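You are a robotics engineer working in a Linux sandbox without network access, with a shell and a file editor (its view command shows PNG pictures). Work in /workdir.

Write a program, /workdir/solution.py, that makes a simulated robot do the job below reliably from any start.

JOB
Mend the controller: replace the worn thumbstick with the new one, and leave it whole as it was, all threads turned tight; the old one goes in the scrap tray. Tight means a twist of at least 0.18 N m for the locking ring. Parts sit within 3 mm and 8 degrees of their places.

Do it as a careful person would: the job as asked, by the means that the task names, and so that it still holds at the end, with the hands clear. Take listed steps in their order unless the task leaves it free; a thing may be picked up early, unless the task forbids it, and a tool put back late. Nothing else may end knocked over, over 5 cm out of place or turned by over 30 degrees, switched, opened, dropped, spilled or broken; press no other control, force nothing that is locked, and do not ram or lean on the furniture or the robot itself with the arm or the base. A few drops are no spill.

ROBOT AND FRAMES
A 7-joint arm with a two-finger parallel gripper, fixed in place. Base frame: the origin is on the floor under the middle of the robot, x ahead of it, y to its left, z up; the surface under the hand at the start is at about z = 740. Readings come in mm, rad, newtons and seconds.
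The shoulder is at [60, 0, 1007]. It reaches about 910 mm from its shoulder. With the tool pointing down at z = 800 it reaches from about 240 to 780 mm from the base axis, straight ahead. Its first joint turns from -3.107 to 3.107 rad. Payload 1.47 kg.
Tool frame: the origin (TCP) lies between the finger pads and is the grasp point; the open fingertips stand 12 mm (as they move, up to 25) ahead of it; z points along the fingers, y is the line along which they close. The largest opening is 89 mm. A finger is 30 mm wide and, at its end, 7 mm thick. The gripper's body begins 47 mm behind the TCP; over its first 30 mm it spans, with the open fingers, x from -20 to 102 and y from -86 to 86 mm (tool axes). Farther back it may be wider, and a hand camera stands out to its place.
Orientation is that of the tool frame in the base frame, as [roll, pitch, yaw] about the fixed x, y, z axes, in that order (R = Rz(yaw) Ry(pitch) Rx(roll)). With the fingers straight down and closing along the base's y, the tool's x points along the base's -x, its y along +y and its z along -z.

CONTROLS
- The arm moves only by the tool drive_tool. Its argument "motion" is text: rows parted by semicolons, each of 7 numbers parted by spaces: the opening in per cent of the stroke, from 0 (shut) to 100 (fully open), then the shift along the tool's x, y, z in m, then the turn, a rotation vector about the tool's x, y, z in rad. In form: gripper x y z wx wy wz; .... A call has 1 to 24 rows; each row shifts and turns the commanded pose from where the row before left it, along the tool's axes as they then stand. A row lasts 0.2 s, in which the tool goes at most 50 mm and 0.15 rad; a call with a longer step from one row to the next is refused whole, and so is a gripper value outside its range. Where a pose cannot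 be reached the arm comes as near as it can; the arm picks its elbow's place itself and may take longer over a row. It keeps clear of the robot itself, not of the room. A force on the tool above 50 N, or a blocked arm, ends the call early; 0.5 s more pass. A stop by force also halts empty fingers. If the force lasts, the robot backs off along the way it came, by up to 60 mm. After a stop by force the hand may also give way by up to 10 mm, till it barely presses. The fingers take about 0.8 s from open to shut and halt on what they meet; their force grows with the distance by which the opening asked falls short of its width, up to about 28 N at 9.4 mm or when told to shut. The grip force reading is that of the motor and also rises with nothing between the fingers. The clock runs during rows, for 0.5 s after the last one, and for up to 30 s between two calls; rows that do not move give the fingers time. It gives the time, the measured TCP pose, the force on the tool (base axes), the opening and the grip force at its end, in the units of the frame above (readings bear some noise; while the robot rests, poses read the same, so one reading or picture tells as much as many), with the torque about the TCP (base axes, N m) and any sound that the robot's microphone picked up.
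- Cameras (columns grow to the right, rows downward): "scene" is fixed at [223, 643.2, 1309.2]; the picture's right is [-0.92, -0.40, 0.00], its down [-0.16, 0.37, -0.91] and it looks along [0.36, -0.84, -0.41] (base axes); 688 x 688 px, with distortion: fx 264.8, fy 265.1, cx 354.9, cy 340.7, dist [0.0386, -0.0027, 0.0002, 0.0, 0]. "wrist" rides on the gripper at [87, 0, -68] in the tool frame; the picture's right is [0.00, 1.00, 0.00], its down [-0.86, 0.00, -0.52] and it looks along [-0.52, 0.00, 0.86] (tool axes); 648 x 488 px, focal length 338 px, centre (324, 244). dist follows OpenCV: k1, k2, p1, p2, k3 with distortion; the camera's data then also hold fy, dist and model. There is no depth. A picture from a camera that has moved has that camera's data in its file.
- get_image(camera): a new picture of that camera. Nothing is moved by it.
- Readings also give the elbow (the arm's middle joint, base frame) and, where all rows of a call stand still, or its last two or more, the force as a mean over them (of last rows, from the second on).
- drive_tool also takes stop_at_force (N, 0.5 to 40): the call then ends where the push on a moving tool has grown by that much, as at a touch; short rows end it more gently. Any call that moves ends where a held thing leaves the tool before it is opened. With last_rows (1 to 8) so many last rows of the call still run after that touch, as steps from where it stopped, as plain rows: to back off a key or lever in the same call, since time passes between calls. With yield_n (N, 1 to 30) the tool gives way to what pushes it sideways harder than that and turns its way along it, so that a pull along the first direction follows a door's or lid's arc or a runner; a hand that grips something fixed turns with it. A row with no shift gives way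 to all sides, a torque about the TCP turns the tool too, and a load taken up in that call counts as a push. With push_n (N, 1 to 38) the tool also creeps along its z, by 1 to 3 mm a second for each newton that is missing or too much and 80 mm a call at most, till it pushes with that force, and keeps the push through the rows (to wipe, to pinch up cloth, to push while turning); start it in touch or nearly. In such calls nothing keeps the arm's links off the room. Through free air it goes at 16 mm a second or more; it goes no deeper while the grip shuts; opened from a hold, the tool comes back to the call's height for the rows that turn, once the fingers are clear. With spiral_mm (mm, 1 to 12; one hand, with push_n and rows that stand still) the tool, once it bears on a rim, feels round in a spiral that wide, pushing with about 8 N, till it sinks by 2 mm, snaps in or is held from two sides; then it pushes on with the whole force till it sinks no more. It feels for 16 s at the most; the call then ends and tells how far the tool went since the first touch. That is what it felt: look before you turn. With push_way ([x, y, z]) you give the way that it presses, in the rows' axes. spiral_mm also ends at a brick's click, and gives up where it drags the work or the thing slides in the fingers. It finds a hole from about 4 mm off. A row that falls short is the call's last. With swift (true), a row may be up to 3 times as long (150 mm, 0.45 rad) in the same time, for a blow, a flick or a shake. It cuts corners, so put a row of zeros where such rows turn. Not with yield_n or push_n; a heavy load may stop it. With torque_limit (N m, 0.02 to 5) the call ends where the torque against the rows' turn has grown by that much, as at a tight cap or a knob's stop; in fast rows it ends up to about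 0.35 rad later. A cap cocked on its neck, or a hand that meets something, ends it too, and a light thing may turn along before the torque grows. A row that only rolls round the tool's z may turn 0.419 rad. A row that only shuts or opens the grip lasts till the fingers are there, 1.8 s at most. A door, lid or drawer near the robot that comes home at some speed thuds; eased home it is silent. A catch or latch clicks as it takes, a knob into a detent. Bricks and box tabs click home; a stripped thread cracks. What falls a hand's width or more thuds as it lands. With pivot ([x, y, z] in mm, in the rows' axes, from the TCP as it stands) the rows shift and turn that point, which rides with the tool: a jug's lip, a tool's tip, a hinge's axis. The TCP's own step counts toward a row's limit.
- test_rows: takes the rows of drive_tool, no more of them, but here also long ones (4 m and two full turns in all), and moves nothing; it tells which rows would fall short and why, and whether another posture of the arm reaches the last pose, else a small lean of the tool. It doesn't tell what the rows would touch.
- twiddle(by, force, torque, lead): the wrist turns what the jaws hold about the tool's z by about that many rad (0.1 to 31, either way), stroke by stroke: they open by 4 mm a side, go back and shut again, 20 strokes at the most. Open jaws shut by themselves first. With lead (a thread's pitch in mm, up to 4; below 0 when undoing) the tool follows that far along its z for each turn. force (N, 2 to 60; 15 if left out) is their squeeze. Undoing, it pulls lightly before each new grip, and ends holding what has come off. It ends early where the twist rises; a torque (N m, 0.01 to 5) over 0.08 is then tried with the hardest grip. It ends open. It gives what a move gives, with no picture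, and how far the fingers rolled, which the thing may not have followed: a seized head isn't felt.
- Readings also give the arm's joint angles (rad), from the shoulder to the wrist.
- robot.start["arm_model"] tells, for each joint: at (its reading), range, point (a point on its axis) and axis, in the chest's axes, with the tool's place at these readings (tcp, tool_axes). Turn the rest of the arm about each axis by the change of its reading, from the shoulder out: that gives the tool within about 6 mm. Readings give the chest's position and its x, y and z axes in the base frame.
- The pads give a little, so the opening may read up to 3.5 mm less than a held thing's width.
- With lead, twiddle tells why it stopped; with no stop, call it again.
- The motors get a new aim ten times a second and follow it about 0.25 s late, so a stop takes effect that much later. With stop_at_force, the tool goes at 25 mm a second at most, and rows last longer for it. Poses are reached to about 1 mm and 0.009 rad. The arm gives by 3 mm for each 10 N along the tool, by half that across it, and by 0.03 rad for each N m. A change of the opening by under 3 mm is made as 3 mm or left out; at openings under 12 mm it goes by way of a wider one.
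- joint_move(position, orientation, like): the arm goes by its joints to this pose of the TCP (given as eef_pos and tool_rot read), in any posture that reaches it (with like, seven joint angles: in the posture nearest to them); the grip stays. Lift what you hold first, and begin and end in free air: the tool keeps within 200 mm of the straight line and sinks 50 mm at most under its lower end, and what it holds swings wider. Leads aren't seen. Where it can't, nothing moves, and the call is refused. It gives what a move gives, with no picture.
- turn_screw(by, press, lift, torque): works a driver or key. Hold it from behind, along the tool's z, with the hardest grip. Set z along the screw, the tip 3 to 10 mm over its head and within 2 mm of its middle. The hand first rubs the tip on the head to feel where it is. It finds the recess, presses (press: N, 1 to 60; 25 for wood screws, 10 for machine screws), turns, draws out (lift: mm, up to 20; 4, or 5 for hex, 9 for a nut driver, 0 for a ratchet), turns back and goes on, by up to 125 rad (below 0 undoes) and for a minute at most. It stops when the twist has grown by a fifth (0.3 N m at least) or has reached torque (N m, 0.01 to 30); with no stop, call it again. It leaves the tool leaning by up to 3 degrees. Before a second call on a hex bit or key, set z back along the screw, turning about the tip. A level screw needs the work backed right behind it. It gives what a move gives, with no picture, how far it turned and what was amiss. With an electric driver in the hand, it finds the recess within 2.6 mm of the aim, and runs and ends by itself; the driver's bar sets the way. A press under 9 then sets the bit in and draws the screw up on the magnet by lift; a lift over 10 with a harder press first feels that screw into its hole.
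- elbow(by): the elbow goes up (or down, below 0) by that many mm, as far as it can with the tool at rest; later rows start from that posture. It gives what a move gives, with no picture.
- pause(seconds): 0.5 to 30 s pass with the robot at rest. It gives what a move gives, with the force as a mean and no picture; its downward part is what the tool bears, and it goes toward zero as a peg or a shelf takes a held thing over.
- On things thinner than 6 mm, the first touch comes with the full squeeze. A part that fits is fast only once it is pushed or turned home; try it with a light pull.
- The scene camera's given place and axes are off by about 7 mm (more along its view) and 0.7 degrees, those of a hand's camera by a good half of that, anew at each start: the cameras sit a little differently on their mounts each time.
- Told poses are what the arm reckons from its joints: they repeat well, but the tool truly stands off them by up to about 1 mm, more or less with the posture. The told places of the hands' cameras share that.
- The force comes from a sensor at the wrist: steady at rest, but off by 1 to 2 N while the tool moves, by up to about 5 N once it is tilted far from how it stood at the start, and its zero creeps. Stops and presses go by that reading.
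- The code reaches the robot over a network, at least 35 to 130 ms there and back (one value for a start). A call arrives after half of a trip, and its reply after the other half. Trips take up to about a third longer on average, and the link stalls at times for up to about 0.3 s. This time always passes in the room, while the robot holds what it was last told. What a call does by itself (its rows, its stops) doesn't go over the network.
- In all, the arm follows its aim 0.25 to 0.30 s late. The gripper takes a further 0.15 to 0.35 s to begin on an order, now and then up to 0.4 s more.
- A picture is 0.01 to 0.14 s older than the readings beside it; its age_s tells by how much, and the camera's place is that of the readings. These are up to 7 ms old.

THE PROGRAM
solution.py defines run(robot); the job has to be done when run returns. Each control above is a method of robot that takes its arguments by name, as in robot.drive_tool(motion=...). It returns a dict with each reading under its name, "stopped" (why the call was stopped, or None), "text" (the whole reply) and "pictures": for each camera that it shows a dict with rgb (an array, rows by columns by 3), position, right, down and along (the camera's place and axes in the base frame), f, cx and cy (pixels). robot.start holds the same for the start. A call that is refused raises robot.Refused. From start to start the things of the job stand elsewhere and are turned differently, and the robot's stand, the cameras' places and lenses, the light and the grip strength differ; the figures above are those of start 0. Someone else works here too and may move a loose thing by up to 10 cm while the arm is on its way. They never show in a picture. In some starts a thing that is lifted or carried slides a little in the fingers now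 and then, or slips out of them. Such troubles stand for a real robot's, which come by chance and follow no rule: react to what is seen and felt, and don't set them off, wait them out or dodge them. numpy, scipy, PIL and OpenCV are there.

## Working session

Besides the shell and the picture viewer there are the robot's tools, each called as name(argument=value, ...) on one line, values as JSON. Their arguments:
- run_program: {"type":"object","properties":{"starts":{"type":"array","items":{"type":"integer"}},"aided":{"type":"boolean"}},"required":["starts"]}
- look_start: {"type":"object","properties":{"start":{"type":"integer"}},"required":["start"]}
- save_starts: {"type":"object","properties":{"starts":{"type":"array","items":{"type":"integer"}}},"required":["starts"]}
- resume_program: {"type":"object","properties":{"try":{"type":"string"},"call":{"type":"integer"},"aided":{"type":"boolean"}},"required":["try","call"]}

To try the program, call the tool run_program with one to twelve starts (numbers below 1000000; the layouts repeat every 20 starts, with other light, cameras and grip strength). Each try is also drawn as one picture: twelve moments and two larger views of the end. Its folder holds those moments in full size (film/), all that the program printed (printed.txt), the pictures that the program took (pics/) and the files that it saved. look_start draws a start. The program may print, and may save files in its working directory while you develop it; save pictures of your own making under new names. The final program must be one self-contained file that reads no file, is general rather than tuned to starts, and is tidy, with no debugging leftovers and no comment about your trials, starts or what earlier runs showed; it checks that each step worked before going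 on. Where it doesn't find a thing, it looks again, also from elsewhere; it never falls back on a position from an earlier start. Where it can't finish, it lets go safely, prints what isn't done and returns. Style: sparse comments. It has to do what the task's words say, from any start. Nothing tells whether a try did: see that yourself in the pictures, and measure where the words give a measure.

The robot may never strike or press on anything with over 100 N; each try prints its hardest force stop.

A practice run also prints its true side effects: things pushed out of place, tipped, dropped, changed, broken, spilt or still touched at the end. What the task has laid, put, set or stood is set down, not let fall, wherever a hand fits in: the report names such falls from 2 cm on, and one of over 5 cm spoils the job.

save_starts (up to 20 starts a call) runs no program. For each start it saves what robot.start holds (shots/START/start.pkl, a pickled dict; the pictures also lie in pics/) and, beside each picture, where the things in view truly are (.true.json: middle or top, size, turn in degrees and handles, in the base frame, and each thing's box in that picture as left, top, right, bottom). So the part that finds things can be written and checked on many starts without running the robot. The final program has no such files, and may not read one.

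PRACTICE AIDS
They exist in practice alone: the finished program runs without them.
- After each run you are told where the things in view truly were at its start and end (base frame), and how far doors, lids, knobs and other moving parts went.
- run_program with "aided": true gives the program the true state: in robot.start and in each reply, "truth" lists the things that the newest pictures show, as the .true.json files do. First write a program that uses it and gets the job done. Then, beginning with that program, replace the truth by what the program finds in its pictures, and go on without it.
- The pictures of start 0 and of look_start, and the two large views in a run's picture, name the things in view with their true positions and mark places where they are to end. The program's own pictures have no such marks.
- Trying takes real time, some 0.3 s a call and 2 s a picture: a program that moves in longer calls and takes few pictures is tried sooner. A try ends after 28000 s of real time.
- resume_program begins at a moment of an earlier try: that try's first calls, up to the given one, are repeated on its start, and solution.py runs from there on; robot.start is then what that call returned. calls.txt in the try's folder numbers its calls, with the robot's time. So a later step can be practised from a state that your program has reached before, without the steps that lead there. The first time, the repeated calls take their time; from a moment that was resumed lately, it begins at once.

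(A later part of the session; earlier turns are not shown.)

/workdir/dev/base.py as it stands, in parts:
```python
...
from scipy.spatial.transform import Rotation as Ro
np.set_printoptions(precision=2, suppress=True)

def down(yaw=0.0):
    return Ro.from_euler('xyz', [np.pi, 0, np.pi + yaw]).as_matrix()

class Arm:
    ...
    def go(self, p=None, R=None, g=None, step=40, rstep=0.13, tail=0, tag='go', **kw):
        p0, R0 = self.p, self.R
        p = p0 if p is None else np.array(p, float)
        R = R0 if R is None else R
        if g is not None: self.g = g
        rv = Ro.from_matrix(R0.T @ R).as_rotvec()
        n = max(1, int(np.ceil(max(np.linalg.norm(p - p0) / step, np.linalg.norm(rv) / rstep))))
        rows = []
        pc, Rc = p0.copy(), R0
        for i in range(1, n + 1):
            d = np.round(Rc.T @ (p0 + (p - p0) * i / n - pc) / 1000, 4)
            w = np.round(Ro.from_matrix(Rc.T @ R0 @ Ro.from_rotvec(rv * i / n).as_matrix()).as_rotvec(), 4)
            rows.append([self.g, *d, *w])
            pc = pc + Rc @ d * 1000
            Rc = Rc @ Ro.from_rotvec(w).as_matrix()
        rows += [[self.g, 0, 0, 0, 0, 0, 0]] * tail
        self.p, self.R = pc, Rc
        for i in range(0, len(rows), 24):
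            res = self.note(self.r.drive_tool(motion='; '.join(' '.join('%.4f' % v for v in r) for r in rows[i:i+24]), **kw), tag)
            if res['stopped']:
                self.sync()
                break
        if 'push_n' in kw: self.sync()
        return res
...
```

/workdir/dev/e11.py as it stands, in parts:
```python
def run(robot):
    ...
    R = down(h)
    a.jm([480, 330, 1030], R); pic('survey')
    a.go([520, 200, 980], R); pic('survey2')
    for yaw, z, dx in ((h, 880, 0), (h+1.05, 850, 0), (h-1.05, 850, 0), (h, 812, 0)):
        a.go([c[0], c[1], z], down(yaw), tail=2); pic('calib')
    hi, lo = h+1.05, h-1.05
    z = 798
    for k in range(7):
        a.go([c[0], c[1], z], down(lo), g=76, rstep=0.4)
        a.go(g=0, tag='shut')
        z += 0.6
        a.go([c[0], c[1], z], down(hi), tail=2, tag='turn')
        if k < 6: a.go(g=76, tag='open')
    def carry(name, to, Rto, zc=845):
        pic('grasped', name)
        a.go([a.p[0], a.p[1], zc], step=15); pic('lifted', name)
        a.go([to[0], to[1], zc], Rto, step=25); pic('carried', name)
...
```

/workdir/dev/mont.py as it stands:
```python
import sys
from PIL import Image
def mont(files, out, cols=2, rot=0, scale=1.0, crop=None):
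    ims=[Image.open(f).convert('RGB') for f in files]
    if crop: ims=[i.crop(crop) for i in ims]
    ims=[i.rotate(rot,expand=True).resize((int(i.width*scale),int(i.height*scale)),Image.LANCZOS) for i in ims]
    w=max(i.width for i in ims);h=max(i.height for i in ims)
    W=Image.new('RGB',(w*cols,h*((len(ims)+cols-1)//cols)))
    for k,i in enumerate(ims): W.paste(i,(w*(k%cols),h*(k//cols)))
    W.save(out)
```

```bash
cd /workdir; python3 - <<'EOF'
s=open('dev/base.py').read()
s=s.replace("np.set_printoptions(precision=2, suppress=True)","np.set_printoptions(precision=2, suppress=True)\nimport builtins\n_f = open('log.txt', 'w')\ndef print(*a, **k):\n    builtins.print(*a, **k, file=_f, flush=True)")
s=s.replace("        n = max(1, int(","        if np.linalg.norm(p - p0) > 0.05 or np.hypot(rv[0], rv[1]) > 1e-4: rstep = min(rstep, 0.14)\n        n = max(1, int(")
open('dev/base.py','w').write(s)
s=open('dev/e11.py').read()
s=s.replace("a.go([c[0], c[1], z], down(lo), g=76, rstep=0.4)","a.go([c[0], c[1], z], down(lo), g=76)")
open('dev/e11.py','w').write(s)
EOF
cat dev/base.py dev/e11.py > solution.py
```

```text
(no output)
```

run_program(starts=[3], aided=true)

```text
start 3: the program ran to its end; ended at 194 s after 144 calls; force stops 0; side effects: none; picture: runs/014_start3/film.png
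truly, at the start (base frame, mm): new thumbstick middle [561.0, 423.0, 759.0], turned -117.0 degrees; face plate middle [625.0, 200.0, 784.0], turned -90.0 degrees; locking ring middle [625.0, 200.0, 777.0], turned -90.0 degrees; worn thumbstick middle [630.0, 200.0, 785.0], turned -90.0 degrees; scrap tray top [625.0, -20.0, 744.0], turned -90.0 degrees; controller body middle [587.0, 200.0, 763.0], turned -90.0 degrees; spares tray middle [561.0, 423.0, 746.0], turned -123.0 degrees; scrap tray middle [625.0, -20.0, 752.0], turned -90.0 degrees; leaflet middle [815.0, 169.0, 873.0], turned -92.0 degrees
truly, at the end (base frame, mm): new thumbstick middle [631.0, 200.0, 785.0], turned -89.0 degrees; face plate middle [626.0, 200.0, 784.0], turned -89.0 degrees; locking ring middle [626.0, 200.0, 781.0], turned -29.0 degrees; worn thumbstick middle [625.0, -20.0, 759.0], turned -89.0 degrees; scrap tray top [625.0, -20.0, 744.0], turned -90.0 degrees; controller body middle [588.0, 200.0, 763.0], turned -89.0 degrees; leaflet middle [815.0, 169.0, 873.0], turned -92.0 degrees; scrap tray middle [625.0, -20.0, 752.0], turned -90.0 degrees; spares tray middle [561.0, 423.0, 746.0], turned -123.0 degrees
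```

```bash
cd /workdir; d=$(ls -d runs/* | tail -1); ls $d; grep HELD $d/log.txt | cut -c1-120
```

```text
calls.txt
film
film.png
log.json
log.txt
pics
printed.txt
solution.py
HELD grasped locking ring [-0.3 -0.3 21. ] 32.0 0 w 56.3 None
HELD lifted locking ring [-0.2 -0.4 20.9] 32.0 0 w 56.3 None
HELD carried locking ring [-0.6  0.  21.5] -28.0 0 w 56.3 None
HELD over locking ring [-0.1  0.  21.2] -28.0 0 w 56.3 None
HELD set locking ring [-0.3 -0.2 21.1] -28.0 0 w 56.3 None
HELD grasped face plate [ 0.3  0.3 23.6] -89.0 0 w 42.3 None
HELD lifted face plate [ 0.1 -0.1 23.3] -89.0 0 w 42.3 None
HELD carried face plate [ 0.1  0.2 23.3] -89.0 0 w 42.3 None
HELD over face plate [ 0.3 -0.4 23.9] -89.0 0 w 42.3 None
HELD set face plate [ 0.4  0.3 23.5] -89.0 0 w 42.3 None
HELD grasped worn thumbstick [ 0.5 -0.5 29. ] -89.0 0 w 15.7 None
HELD lifted worn thumbstick [ 0.  -0.2 29.1] -89.0 0 w 15.7 None
HELD carried worn thumbstick [-0.2 -0.4 28.8] -89.0 0 w 15.7 None
HELD over worn thumbstick [ 0.4 -0.1 28.8] -89.0 0 w 15.7 None
HELD set worn thumbstick [ 0.1 -0.5 29.2] -89.0 0 w 15.7 None
HELD grasped new thumbstick [ 0.2  0.2 30.4] -117.0 0 w 15.7 None
HELD lifted new thumbstick [ 0.2 -0.3 29.9] -117.0 0 w 15.7 None
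HELD carried new thumbstick [ 0.1  0.5 30.2] -90.0 0 w 15.7 None
HELD over new thumbstick [-0.3 -0.1 30.2] -89.0 0 w 15.7 None
HELD set new thumbstick [ 0.3  0.4 30.3] -89.0 0 w 15.7 None
HELD grasped face plate [-0.1  0.1 23.9] -89.0 0 w 42.3 None
HELD lifted face plate [-0.3  0.  24.2] -89.0 0 w 42.3 None
HELD carried face plate [-0.4 -0.  23.5] -89.0 0 w 42.3 None
HELD over face plate [-0.6 -0.5 23.3] -89.0 0 w 42.3 None
HELD set face plate [ 0.  -0.3 23.7] -89.0 0 w 42.3 None
HELD grasped locking ring [ 0.3 -0.8 19.9] -29.0 0 w 56.0 None
HELD lifted locking ring [ 0.4 -0.1 19.4] -29.0 0 w 56.0 None
HELD carried locking ring [-0.4  0.3 20.1] -29.0 0 w 56.0 None
HELD over locking ring [ 0.1 -0.3 19.7] -29.0 0 w 56.0 None
HELD set locking ring [-0.3  0.3 19.7] -29.0 0 w 56.0 None
```

run_program(starts=[2,5,6,8,9,10,11,13,14,15,16,18], aided=true)

```text
start 2: the program ran to its end; ended at 200 s after 144 calls; force stops 0; side effects: none; picture: runs/015_start2/film.png
truly, at the start (base frame, mm): new thumbstick middle [614.0, 376.0, 759.0], turned -75.0 degrees; face plate middle [725.0, 200.0, 784.0], turned -90.0 degrees; locking ring middle [725.0, 200.0, 777.0], turned -90.0 degrees; worn thumbstick middle [730.0, 200.0, 785.0], turned -90.0 degrees; scrap tray top [725.0, -20.0, 744.0], turned -90.0 degrees; spares tray middle [614.0, 376.0, 746.0], turned -81.0 degrees; controller body middle [687.0, 200.0, 763.0], turned -90.0 degrees
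truly, at the end (base frame, mm): new thumbstick middle [730.0, 202.0, 785.0], turned -88.0 degrees; face plate middle [725.0, 201.0, 784.0], turned -88.0 degrees; locking ring middle [725.0, 201.0, 781.0], turned -32.0 degrees; worn thumbstick middle [724.0, -20.0, 759.0], turned -89.0 degrees; scrap tray top [725.0, -20.0, 744.0], turned -90.0 degrees; controller body middle [687.0, 200.0, 763.0], turned -88.0 degrees; leaflet middle [946.0, 143.0, 873.0], turned -77.0 degrees; spares tray middle [614.0, 376.0, 746.0], turned -81.0 degrees; scrap tray middle [725.0, -20.0, 752.0], turned -90.0 degrees

start 5: the program ran to its end; ended at 195 s after 144 calls; force stops 0; side effects: none; picture: runs/015_start5/film.png
truly, at the start (base frame, mm): new thumbstick middle [601.0, 295.0, 759.0], turned -51.0 degrees; face plate middle [675.0, 150.0, 784.0], turned -90.0 degrees; locking ring middle [675.0, 150.0, 777.0], turned -90.0 degrees; worn thumbstick middle [680.0, 150.0, 785.0], turned -90.0 degrees; scrap tray top [675.0, -70.0, 744.0], turned -90.0 degrees; controller body middle [637.0, 150.0, 763.0], turned -90.0 degrees; scrap tray middle [675.0, -70.0, 752.0], turned -90.0 degrees; spares tray middle [601.0, 295.0, 746.0], turned -57.0 degrees
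truly, at the end (base frame, mm): new thumbstick middle [680.0, 149.0, 785.0], turned -90.0 degrees; face plate middle [675.0, 149.0, 784.0], turned -91.0 degrees; locking ring middle [675.0, 149.0, 781.0], turned -34.0 degrees; worn thumbstick middle [675.0, -70.0, 759.0], turned -90.0 degrees; scrap tray top [675.0, -70.0, 744.0], turned -90.0 degrees; controller body middle [637.0, 150.0, 763.0], turned -91.0 degrees; leaflet middle [864.0, 158.0, 873.0], turned -91.0 degrees; spares tray middle [601.0, 295.0, 746.0], turned -57.0 degrees; scrap tray middle [675.0, -70.0, 752.0], turned -90.0 degrees

start 6: the program ran to its end; ended at 199 s after 144 calls; force stops 0; side effects: none; picture: runs/015_start6/film.png
truly, at the start (base frame, mm): new thumbstick middle [606.0, 436.0, 759.0], turned -118.0 degrees; face plate middle [625.0, 200.0, 784.0], turned -90.0 degrees; locking ring middle [625.0, 200.0, 777.0], turned -90.0 degrees; worn thumbstick middle [630.0, 200.0, 785.0], turned -90.0 degrees; scrap tray top [625.0, -20.0, 744.0], turned -90.0 degrees; controller body middle [587.0, 200.0, 763.0], turned -90.0 degrees
truly, at the end (base frame, mm): new thumbstick middle [630.0, 201.0, 785.0], turned -90.0 degrees; face plate middle [626.0, 201.0, 784.0], turned -91.0 degrees; locking ring middle [626.0, 201.0, 781.0], turned -32.0 degrees; worn thumbstick middle [626.0, -20.0, 759.0], turned -90.0 degrees; scrap tray top [625.0, -20.0, 744.0], turned -90.0 degrees; controller body middle [588.0, 201.0, 763.0], turned -90.0 degrees; leaflet middle [844.0, 252.0, 873.0], turned -86.0 degrees; scrap tray middle [625.0, -20.0, 752.0], turned -90.0 degrees; spares tray middle [606.0, 436.0, 746.0], turned -124.0 degrees

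start 8: the program ran to its end; ended at 198 s after 144 calls; force stops 0; side effects: none; picture: runs/015_start8/film.png
truly, at the start (base frame, mm): new thumbstick middle [606.0, 402.0, 759.0], turned -110.0 degrees; face plate middle [625.0, 200.0, 784.0], turned -90.0 degrees; locking ring middle [625.0, 200.0, 777.0], turned -90.0 degrees; worn thumbstick middle [630.0, 200.0, 785.0], turned -90.0 degrees; scrap tray top [625.0, -20.0, 744.0], turned -90.0 degrees; scrap tray middle [625.0, -20.0, 752.0], turned -90.0 degrees
truly, at the end (base frame, mm): new thumbstick middle [630.0, 202.0, 785.0], turned -88.0 degrees; face plate middle [624.0, 201.0, 784.0], turned -88.0 degrees; locking ring middle [624.0, 201.0, 781.0], turned -32.0 degrees; worn thumbstick middle [625.0, -20.0, 759.0], turned -88.0 degrees; scrap tray top [625.0, -20.0, 744.0], turned -90.0 degrees; controller body middle [586.0, 200.0, 763.0], turned -88.0 degrees; leaflet middle [793.0, 269.0, 873.0], turned -96.0 degrees; spares tray middle [606.0, 402.0, 746.0], turned -116.0 degrees; scrap tray middle [625.0, -20.0, 752.0], turned -90.0 degrees

start 9: the program ran to its end; ended at 187 s after 144 calls; force stops 0; side effects: none; picture: runs/015_start9/film.png
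truly, at the start (base frame, mm): new thumbstick middle [569.0, 348.0, 759.0], turned -57.0 degrees; face plate middle [625.0, 100.0, 784.0], turned -90.0 degrees; locking ring middle [625.0, 100.0, 777.0], turned -90.0 degrees; worn thumbstick middle [630.0, 100.0, 785.0], turned -90.0 degrees; scrap tray top [625.0, -120.0, 744.0], turned -90.0 degrees; controller body middle [587.0, 100.0, 763.0], turned -90.0 degrees
truly, at the end (base frame, mm): new thumbstick middle [631.0, 99.0, 785.0], turned -90.0 degrees; face plate middle [625.0, 99.0, 784.0], turned -90.0 degrees; locking ring middle [625.0, 99.0, 781.0], turned -34.0 degrees; worn thumbstick middle [630.0, -5.0, 755.0], turned -95.0 degrees; scrap tray top [625.0, -120.0, 744.0], turned -90.0 degrees; controller body middle [587.0, 99.0, 763.0], turned -90.0 degrees; leaflet middle [796.0, 77.0, 873.0], turned -93.0 degrees; scrap tray middle [625.0, -120.0, 752.0], turned -90.0 degrees; spares tray middle [569.0, 348.0, 746.0], turned -63.0 degrees

start 10: the program ran to its end; ended at 192 s after 144 calls; force stops 0; side effects: none; picture: runs/015_start10/film.png
truly, at the start (base frame, mm): new thumbstick middle [617.0, 335.0, 759.0], turned -74.0 degrees; face plate middle [625.0, 100.0, 784.0], turned -90.0 degrees; locking ring middle [625.0, 100.0, 777.0], turned -90.0 degrees; worn thumbstick middle [630.0, 100.0, 785.0], turned -90.0 degrees; scrap tray top [625.0, -120.0, 744.0], turned -90.0 degrees; spares tray middle [617.0, 335.0, 746.0], turned -80.0 degrees
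truly, at the end (base frame, mm): new thumbstick middle [629.0, 99.0, 785.0], turned -90.0 degrees; face plate middle [624.0, 99.0, 784.0], turned -89.0 degrees; locking ring middle [624.0, 100.0, 781.0], turned -33.0 degrees; worn thumbstick middle [625.0, -120.0, 759.0], turned -88.0 degrees; scrap tray top [625.0, -120.0, 744.0], turned -90.0 degrees; controller body middle [586.0, 99.0, 763.0], turned -89.0 degrees; scrap tray middle [625.0, -120.0, 752.0], turned -90.0 degrees; leaflet middle [869.0, 58.0, 873.0], turned -78.0 degrees; spares tray middle [617.0, 335.0, 746.0], turned -80.0 degrees

start 11: the program ran to its end; ended at 195 s after 144 calls; force stops 0; side effects: none; picture: runs/015_start11/film.png
truly, at the start (base frame, mm): new thumbstick middle [667.0, 364.0, 759.0], turned -121.0 degrees; face plate middle [725.0, 200.0, 784.0], turned -90.0 degrees; locking ring middle [725.0, 200.0, 777.0], turned -90.0 degrees; worn thumbstick middle [730.0, 200.0, 785.0], turned -90.0 degrees; scrap tray top [725.0, -20.0, 744.0], turned -90.0 degrees; controller body middle [687.0, 200.0, 763.0], turned -90.0 degrees; spares tray middle [667.0, 364.0, 746.0], turned -127.0 degrees
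truly, at the end (base frame, mm): new thumbstick middle [729.0, 200.0, 785.0], turned -89.0 degrees; face plate middle [723.0, 200.0, 784.0], turned -89.0 degrees; locking ring middle [723.0, 199.0, 784.0], turned -32.0 degrees; worn thumbstick middle [724.0, -20.0, 759.0], turned -89.0 degrees; scrap tray top [725.0, -20.0, 744.0], turned -90.0 degrees; controller body middle [686.0, 199.0, 763.0], turned -89.0 degrees; spares tray middle [667.0, 364.0, 746.0], turned -127.0 degrees; leaflet middle [942.0, 210.0, 873.0], turned -79.0 degrees; scrap tray middle [725.0, -20.0, 752.0], turned -90.0 degrees

start 13: the program ran to its end; ended at 198 s after 144 calls; force stops 0; side effects: none; picture: runs/015_start13/film.png
truly, at the start (base frame, mm): new thumbstick middle [669.0, 284.0, 759.0], turned -89.0 degrees; face plate middle [675.0, 150.0, 784.0], turned -90.0 degrees; locking ring middle [675.0, 150.0, 777.0], turned -90.0 degrees; worn thumbstick middle [680.0, 150.0, 785.0], turned -90.0 degrees; scrap tray top [675.0, -70.0, 744.0], turned -90.0 degrees; controller body middle [637.0, 150.0, 763.0], turned -90.0 degrees; spares tray middle [669.0, 284.0, 746.0], turned -95.0 degrees; scrap tray middle [675.0, -70.0, 752.0], turned -90.0 degrees
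truly, at the end (base frame, mm): new thumbstick middle [679.0, 150.0, 785.0], turned -89.0 degrees; face plate middle [674.0, 150.0, 784.0], turned -89.0 degrees; locking ring middle [674.0, 149.0, 785.0], turned -33.0 degrees; worn thumbstick middle [675.0, -70.0, 759.0], turned -89.0 degrees; scrap tray top [675.0, -70.0, 744.0], turned -90.0 degrees; controller body middle [636.0, 149.0, 763.0], turned -89.0 degrees; spares tray middle [669.0, 284.0, 746.0], turned -95.0 degrees; leaflet middle [893.0, 173.0, 873.0], turned -106.0 degrees; scrap tray middle [675.0, -70.0, 752.0], turned -90.0 degrees

start 14: the program ran to its end; ended at 199 s after 144 calls; force stops 0; side effects: none; picture: runs/015_start14/film.png
truly, at the start (base frame, mm): new thumbstick middle [670.0, 332.0, 759.0], turned -78.0 degrees; face plate middle [675.0, 200.0, 784.0], turned -90.0 degrees; locking ring middle [675.0, 200.0, 777.0], turned -90.0 degrees; worn thumbstick middle [680.0, 200.0, 785.0], turned -90.0 degrees; scrap tray top [675.0, -20.0, 744.0], turned -90.0 degrees; scrap tray middle [675.0, -20.0, 752.0], turned -90.0 degrees; controller body middle [637.0, 200.0, 763.0], turned -90.0 degrees
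truly, at the end (base frame, mm): new thumbstick middle [680.0, 201.0, 785.0], turned -90.0 degrees; face plate middle [674.0, 201.0, 784.0], turned -90.0 degrees; locking ring middle [675.0, 201.0, 781.0], turned -33.0 degrees; worn thumbstick middle [675.0, -21.0, 759.0], turned -90.0 degrees; scrap tray top [675.0, -20.0, 744.0], turned -90.0 degrees; controller body middle [637.0, 201.0, 763.0], turned -89.0 degrees; spares tray middle [670.0, 332.0, 746.0], turned -84.0 degrees; leaflet middle [854.0, 250.0, 873.0], turned -94.0 degrees; scrap tray middle [675.0, -20.0, 752.0], turned -90.0 degrees

start 15: the program ran to its end; ended at 195 s after 144 calls; force stops 0; side effects: none; picture: runs/015_start15/film.png
truly, at the start (base frame, mm): new thumbstick middle [525.0, 412.0, 759.0], turned -80.0 degrees; face plate middle [625.0, 200.0, 784.0], turned -90.0 degrees; locking ring middle [625.0, 200.0, 777.0], turned -90.0 degrees; worn thumbstick middle [630.0, 200.0, 785.0], turned -90.0 degrees; scrap tray top [625.0, -20.0, 744.0], turned -90.0 degrees; scrap tray middle [625.0, -20.0, 752.0], turned -90.0 degrees
truly, at the end (base frame, mm): new thumbstick middle [629.0, 199.0, 785.0], turned -91.0 degrees; face plate middle [624.0, 199.0, 784.0], turned -91.0 degrees; locking ring middle [624.0, 199.0, 781.0], turned -34.0 degrees; worn thumbstick middle [626.0, -20.0, 759.0], turned -91.0 degrees; scrap tray top [625.0, -20.0, 744.0], turned -90.0 degrees; controller body middle [586.0, 200.0, 763.0], turned -91.0 degrees; leaflet middle [800.0, 302.0, 873.0], turned -90.0 degrees; scrap tray middle [625.0, -20.0, 752.0], turned -90.0 degrees; spares tray middle [525.0, 412.0, 746.0], turned -86.0 degrees

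start 16: the program ran to its end; ended at 192 s after 144 calls; force stops 0; side effects: none; picture: runs/015_start16/film.png
truly, at the start (base frame, mm): new thumbstick middle [654.0, 386.0, 759.0], turned -74.0 degrees; face plate middle [625.0, 200.0, 784.0], turned -90.0 degrees; locking ring middle [625.0, 200.0, 777.0], turned -90.0 degrees; worn thumbstick middle [630.0, 200.0, 785.0], turned -90.0 degrees; scrap tray top [625.0, -20.0, 744.0], turned -90.0 degrees; controller body middle [587.0, 200.0, 763.0], turned -90.0 degrees; spares tray middle [654.0, 386.0, 746.0], turned -80.0 degrees
truly, at the end (base frame, mm): new thumbstick middle [631.0, 201.0, 785.0], turned -90.0 degrees; face plate middle [626.0, 201.0, 784.0], turned -90.0 degrees; locking ring middle [626.0, 201.0, 781.0], turned -33.0 degrees; worn thumbstick middle [626.0, -21.0, 759.0], turned -88.0 degrees; scrap tray top [625.0, -20.0, 744.0], turned -90.0 degrees; controller body middle [588.0, 201.0, 763.0], turned -90.0 degrees; spares tray middle [654.0, 386.0, 746.0], turned -80.0 degrees; scrap tray middle [625.0, -20.0, 752.0], turned -90.0 degrees; leaflet middle [884.0, 245.0, 873.0], turned -85.0 degrees

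start 18: the program ran to its end; ended at 201 s after 144 calls; force stops 0; side effects: none; picture: runs/015_start18/film.png
truly, at the start (base frame, mm): new thumbstick middle [653.0, 331.0, 759.0], turned -46.0 degrees; face plate middle [625.0, 200.0, 784.0], turned -90.0 degrees; locking ring middle [625.0, 200.0, 777.0], turned -90.0 degrees; worn thumbstick middle [630.0, 200.0, 785.0], turned -90.0 degrees; scrap tray top [625.0, -20.0, 744.0], turned -90.0 degrees; scrap tray middle [625.0, -20.0, 752.0], turned -90.0 degrees; controller body middle [587.0, 200.0, 763.0], turned -90.0 degrees
truly, at the end (base frame, mm): new thumbstick middle [631.0, 200.0, 785.0], turned -91.0 degrees; face plate middle [626.0, 200.0, 784.0], turned -90.0 degrees; locking ring middle [626.0, 200.0, 785.0], turned -33.0 degrees; worn thumbstick middle [625.0, -20.0, 759.0], turned -89.0 degrees; scrap tray top [625.0, -20.0, 744.0], turned -90.0 degrees; controller body middle [588.0, 200.0, 763.0], turned -91.0 degrees; spares tray middle [653.0, 331.0, 746.0], turned -52.0 degrees; leaflet middle [846.0, 184.0, 873.0], turned -93.0 degrees; scrap tray middle [625.0, -20.0, 752.0], turned -90.0 degrees
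```

```bash
cd /workdir; python3 - <<'EOF'
import glob,re,numpy as np
for d in sorted(glob.glob('runs/015*')):
    ref=None
    for l in open(d+'/log.txt'):
        if l.startswith('HELD'):
            v=np.array(re.search(r'\[(.*?)\]',l).group(1).split(),float); rest=l.split(']')[1].split()
            if 'grasped' in l: ref=v
            if np.abs(v-ref).max()>1.3 or float(rest[1])>2: print(d[-7:],l.strip()[:150])
        elif '>>' in l or ('stopped' in l and 'TOUCH' not in l): print(d[-7:],l.strip()[:330])
EOF
for s in 11 13 18 16; do grep ^set runs/015_start$s/log.txt | tail -3 | cut -c1-130; done
```

```text
start10 HELD over locking ring [ 0.6 -0.9 20.5] -33.0 0 w 55.8 None
start10 HELD grasped worn thumbstick [-0.9 -0.3 27.9] -88.0 3 w 15.6 None
start10 HELD lifted worn thumbstick [-0.9  0.2 27.3] -88.0 3 w 15.6 None
start10 HELD carried worn thumbstick [-1.4  0.3 28. ] -88.0 3 w 15.6 None
start10 HELD over worn thumbstick [-0.3 -0.1 27.9] -88.0 3 w 15.6 None
start18 HELD set locking ring [ 1.5  0.6 19.1] -33.0 3 w 55.7 None
_start2 HELD grasped worn thumbstick [ 1.2 -0.2 28.7] -89.0 3 w 15.6 None
_start2 HELD lifted worn thumbstick [ 1.2 -0.1 28.7] -89.0 3 w 15.6 None
_start5 HELD grasped worn thumbstick [-0.6  0.  30.5] -90.0 3 w 16.0 None
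_start5 HELD lifted worn thumbstick [-0.4  1.2 29.5] -90.0 3 w 16.0 None
_start5 HELD carried worn thumbstick [-1.1  0.2 30.9] -90.0 3 w 16.0 None
_start5 HELD over worn thumbstick [-0.3  0.5 30.6] -90.0 3 w 16.0 None
_start5 HELD carried new thumbstick [-0.7 -0.2 29.2] -90.0 0 w 15.6 None
_start8 HELD carried locking ring [ 1.2  0.5 21.4] -31.0 0 w 55.9 None
_start8 HELD carried face plate [ 0.6  1.  24.3] -88.0 0 w 42.6 None
_start8 HELD grasped worn thumbstick [ 0.   0.6 29.8] -88.0 3 w 15.6 None
_start8 HELD lifted worn thumbstick [ 0.3  0.1 30.1] -88.0 3 w 15.6 None
_start8 HELD carried worn thumbstick [-0.5  1.5 30. ] -88.0 3 w 15.6 None
_start8 HELD over worn thumbstick [ 0.1  0.8 30. ] -88.0 3 w 15.6 None
_start8 HELD carried new thumbstick [ 0.4 -0.1 29. ] -89.0 0 w 15.6 None
_start8 HELD over new thumbstick [ 0.1  0.4 29.1] -89.0 0 w 15.6 None
_start9 go t 127.4 [625.3, -80.9, 844.3] [3.14, -0.002, 1.569] F [-0.1, 0.4, 0.0] T [-0.06, 0.0, 0.0] w 0.0 gf 22.5 stopped in row 8: the held thing left the tool; the commanded pose is now the measured one
_start9 HELD carried worn thumbstick [75.7  4.4 89.5] -95.0 0 w 0.0 None
_start9 HELD over worn thumbstick [115.    4.2  47.4] -95.0 0 w 0.0 None
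_start9 HELD set worn thumbstick [115.4   4.7  28.2] -95.0 0 w 0.0 None
_start9 HELD carried locking ring [ 0.8 -0.4  8.5] -34.0 0 w 55.1 None
_start9 HELD over locking ring [-0.1 -0.4  8.4] -34.0 0 w 55.1 None
_start9 HELD set locking ring [-0.1  0.1  8.1] -34.0 0 w 55.1 None
set t 153.6 [729.1, 200.0, 814.5] [-3.14, 0.0, 1.587] F [-0.3, 0.5, 0.8] T [-0.08, -0.05, 0.01] w 15.6 gf 26.1 stopped in row 12: 
set t 173.6 [723.9, 200.7, 806.4] [3.138, -0.003, 1.585] F [-1.4, 0.1, 3.8] T [-0.08, 0.06, 0.0] w 42.4 gf 25.8 
set t 191.9 [722.8, 200.3, 807.6] [3.133, -0.004, 1.569] F [-0.3, 0.6, 0.3] T [-0.03, -0.1, 0.0] w 56.0 gf 26.1 stopped in row 9: 
set t 157.1 [679.4, 150.1, 814.1] [-3.14, 0.002, 1.583] F [-0.2, 0.4, 0.3] T [-0.06, -0.06, 0.0] w 15.7 gf 19.9 stopped in row 11:
set t 176.5 [674.4, 150.4, 807.1] [3.14, -0.002, 1.59] F [-0.1, 0.3, 0.6] T [-0.07, -0.02, 0.0] w 42.3 gf 19.7 stopped in row 13: 
set t 194.8 [673.9, 149.6, 808.0] [-3.14, 0.0, 1.573] F [1.0, 0.6, 0.1] T [-0.07, -0.06, 0.0] w 55.6 gf 19.5 stopped in row 8: TOU
set t 163.0 [630.2, 199.5, 817.1] [3.141, 0.0, 1.574] F [0.4, 0.8, -0.1] T [0.0, 0.05, 0.01] w 15.7 gf 27.2 stopped in row 9: TOUC
set t 181.2 [626.2, 201.1, 815.3] [3.14, 0.003, 1.569] F [0.8, 0.5, 1.0] T [-0.02, 0.06, 0.01] w 42.3 gf 27.7 stopped in row 9: TO
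set t 197.9 [625.5, 199.5, 807.1] [-3.136, -0.001, 1.567] F [0.4, 0.0, -0.4] T [0.01, 0.07, 0.01] w 55.7 gf 28.5 stopped in row 8:
set t 153.1 [630.8, 200.9, 816.3] [-3.139, 0.003, 1.59] F [-0.7, -0.2, 0.1] T [-0.04, -0.05, -0.01] w 15.7 gf 20.0 stopped in row 
set t 170.8 [625.9, 200.9, 807.3] [3.138, 0.003, 1.585] F [-0.6, 0.2, 0.1] T [-0.02, -0.07, -0.02] w 42.2 gf 19.9 stopped in row 1
set t 189.2 [625.4, 201.1, 799.9] [-3.141, -0.004, 1.576] F [-0.9, -0.1, 0.2] T [0.02, -0.09, -0.02] w 55.7 gf 19.3 stopped in row
```

```bash
cd /workdir
grep -B1 -A1 HELD runs/015_start9/log.txt | grep -v '^--' | tail -19 | sed -e 's/| new t[^|]*| face[^|]*//; s/| worn.*//' | cut -c1-170; python3 -c "
import sys,glob,json; sys.path.insert(0,'dev')
from mont import *
d='runs/015_start9'
f=sorted(glob.glob(d+'/pics/*wrist.png'))[1:]
L=json.load(open(d+'/log.json')); print(len(f),len(L))
print([(i,l['tag']) for i,l in enumerate(L)])
mont([f[i] for i in (-7,-6,-5,-4,-3,-2)],'pics/b.png',3,0,1.2,(134,130,514,468))
"
```

```text
set t 168.5 [625.7, 99.0, 807.4] [-3.136, 0.0, 1.571] F [0.0, 0.1, 0.6] T [-0.02, 0.0, 0.0] w 42.6 gf 27.5 stopped in row 12: TOUCH
  | locki 495 -31 746 -33 0  
HELD set face plate [ 0.  -0.6 23.4] -90.0 0 w 42.6 None
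go t 169.7 [625.7, 99.0, 807.3] [-3.136, 0.0, 1.571] F [0.08, 0.18, 0.21] T [-0.02, 0.02, 0.0] w 56.2 gf 0.0 
  | locki 495 -31 746 -33 0  
HELD grasped locking ring [ 0.4  0.2 19.2] -33.0 0 w 55.5 None
go t 178.0 [494.4, -31.0, 844.5] [3.14, 0.0, 1.571] F [0.3, 0.3, -0.3] T [-0.05, 0.04, 0.0] w 55.5 gf 27.6 
  | locki 494 -31 825 -33 0  
HELD lifted locking ring [ 0.  -0.4 19.5] -33.0 0 w 55.5 None
go t 180.2 [624.4, 99.2, 844.5] [-3.142, 0.0, 1.571] F [0.3, 0.3, 0.0] T [-0.05, 0.05, 0.0] w 55.1 gf 26.6 
  | locki 624 100 836 -34 0  
HELD carried locking ring [ 0.8 -0.4  8.5] -34.0 0 w 55.1 None
go t 181.4 [624.4, 99.1, 815.4] [3.14, 0.0, 1.571] F [-0.1, 0.2, 0.1] T [-0.03, -0.01, 0.01] w 55.1 gf 27.2 
  | locki 624 99 807 -34 0  
HELD over locking ring [-0.1 -0.4  8.4] -34.0 0 w 55.1 None
set t 184.6 [624.9, 99.1, 796.1] [-3.142, 0.0, 1.571] F [0.3, 0.3, -0.1] T [-0.05, 0.05, 0.0] w 55.1 gf 27.4 
  | locki 625 99 788 -34 0  
HELD set locking ring [-0.1  0.1  8.1] -34.0 0 w 55.1 None
go t 186.0 [625.0, 99.1, 796.1] [3.14, 0.0, 1.571] F [0.26, 0.31, 0.02] T [-0.05, 0.05, 0.0] w 69.5 gf 0.1 
54 54
[(0, 'survey'), (1, 'survey2'), (2, 'calib'), (3, 'calib'), (4, 'calib'), (5, 'calib'), (6, 'grasped'), (7, 'lifted'), (8, 'carried'), (9, 'over'), (10, 'set'), (11, 'ring on table'), (12, 'plate on'), (13, 'plate pre'), (14, 'grasped'), (15, 'lifted'), (16, 'carried'), (17, 'over'), (18, 'set'), (19, 'plate on table'), (20, 'worn on'), (21, 'worn pre'), (22, 'grasped'), (23, 'lifted'), (24, 'carried'), (25, 'over'), (26, 'set'), (27, 'worn in tray'), (28, 'socket'), (29, 'socket'), (30, 'new'), (31, 'new pre'), (32, 'grasped'), (33, 'lifted'), (34, 'carried'), (35, 'over'), (36, 'set'), (37, 'new in'), (38, 'plate on table'), (39, 'plate pre'), (40, 'grasped'), (41, 'lifted'),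 (42, 'carried'), (43, 'over'), (44, 'set'), (45, 'plate in'), (46, 'ring on table'), (47, 'ring pre'), (48, 'grasped'), (49, 'lifted'), (50, 'carried'), (51, 'over'), (52, 'set'), (53, 'ring in')]
```

View /workdir/pics/b.png

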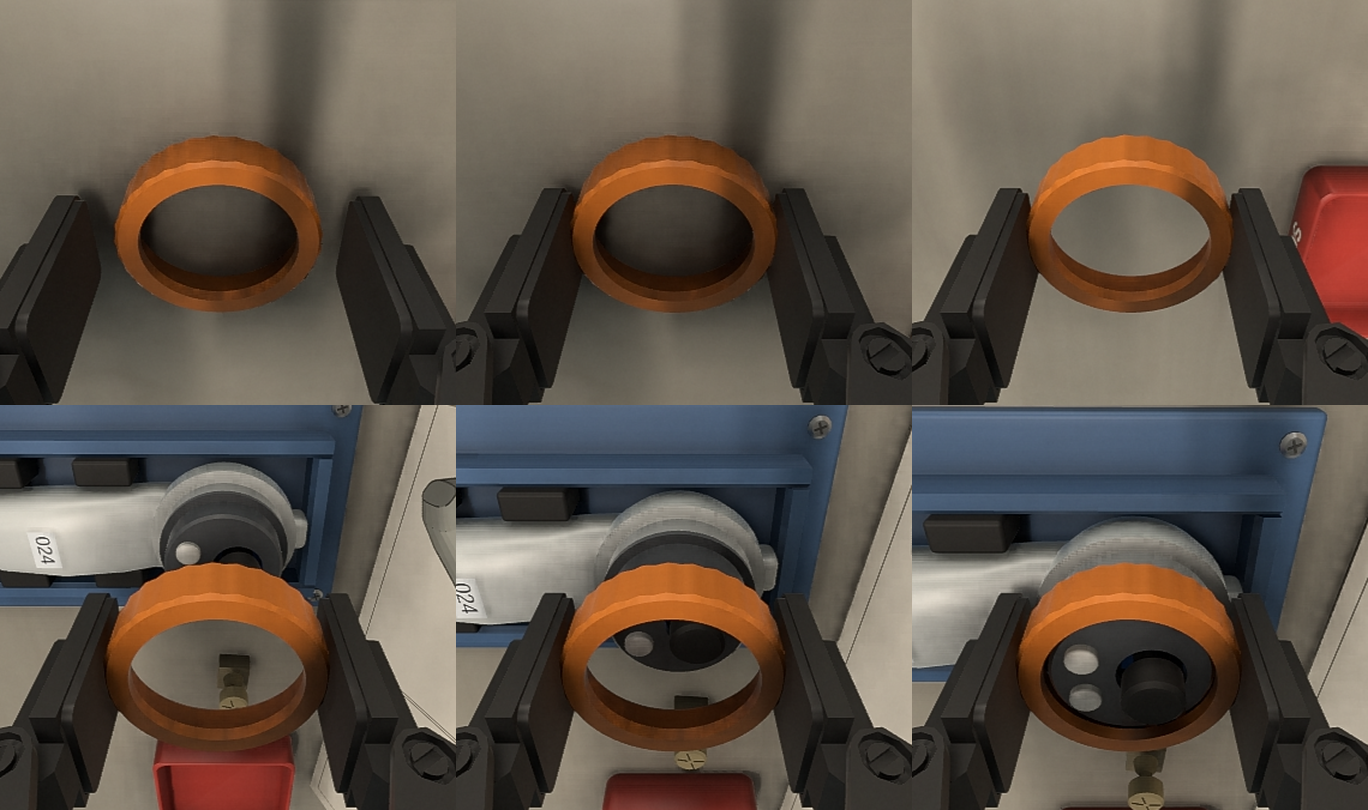

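```bash
cd /workdir
cat > dev/trouble.py <<'EOF'
import glob,re,sys,json,numpy as np
for d in sorted(glob.glob('runs/%s*'%sys.argv[1])):
    ref=None
    for l in open(d+'/log.txt'):
        if l.startswith('HELD'):
            v=np.array(re.search(r'\[(.*?)\]',l).group(1).split(),float); rest=l.split(']')[1].split()
            if 'grasped' in l: ref=v; t0=float(rest[1])
            if np.abs(v-ref).max()>2 or abs(float(rest[1])-t0)>3: print(d[5:],l.strip()[:75],'from',ref); ref=v; t0=float(rest[1])
        elif '>>' in l or ('stopped' in l and 'TOUCH' not in l): print(d[5:],l.strip()[:30],l[l.find('stopped'):][:50].strip())
    prev={}
    for e in json.load(open(d+'/log.json')):
        for t in e['truth']:
            if 'centre' in t:
                c=np.array(t['centre']);n=t['name']
                if n in prev and np.linalg.norm(c-prev[n])>6 and np.linalg.norm(c-e['eef'])>45: print(d[5:],'MOVED',e['tag'],n,prev[n],c,t['yaw'],t['tilt'])
                prev[n]=c
EOF
```

```text
(no output)
```

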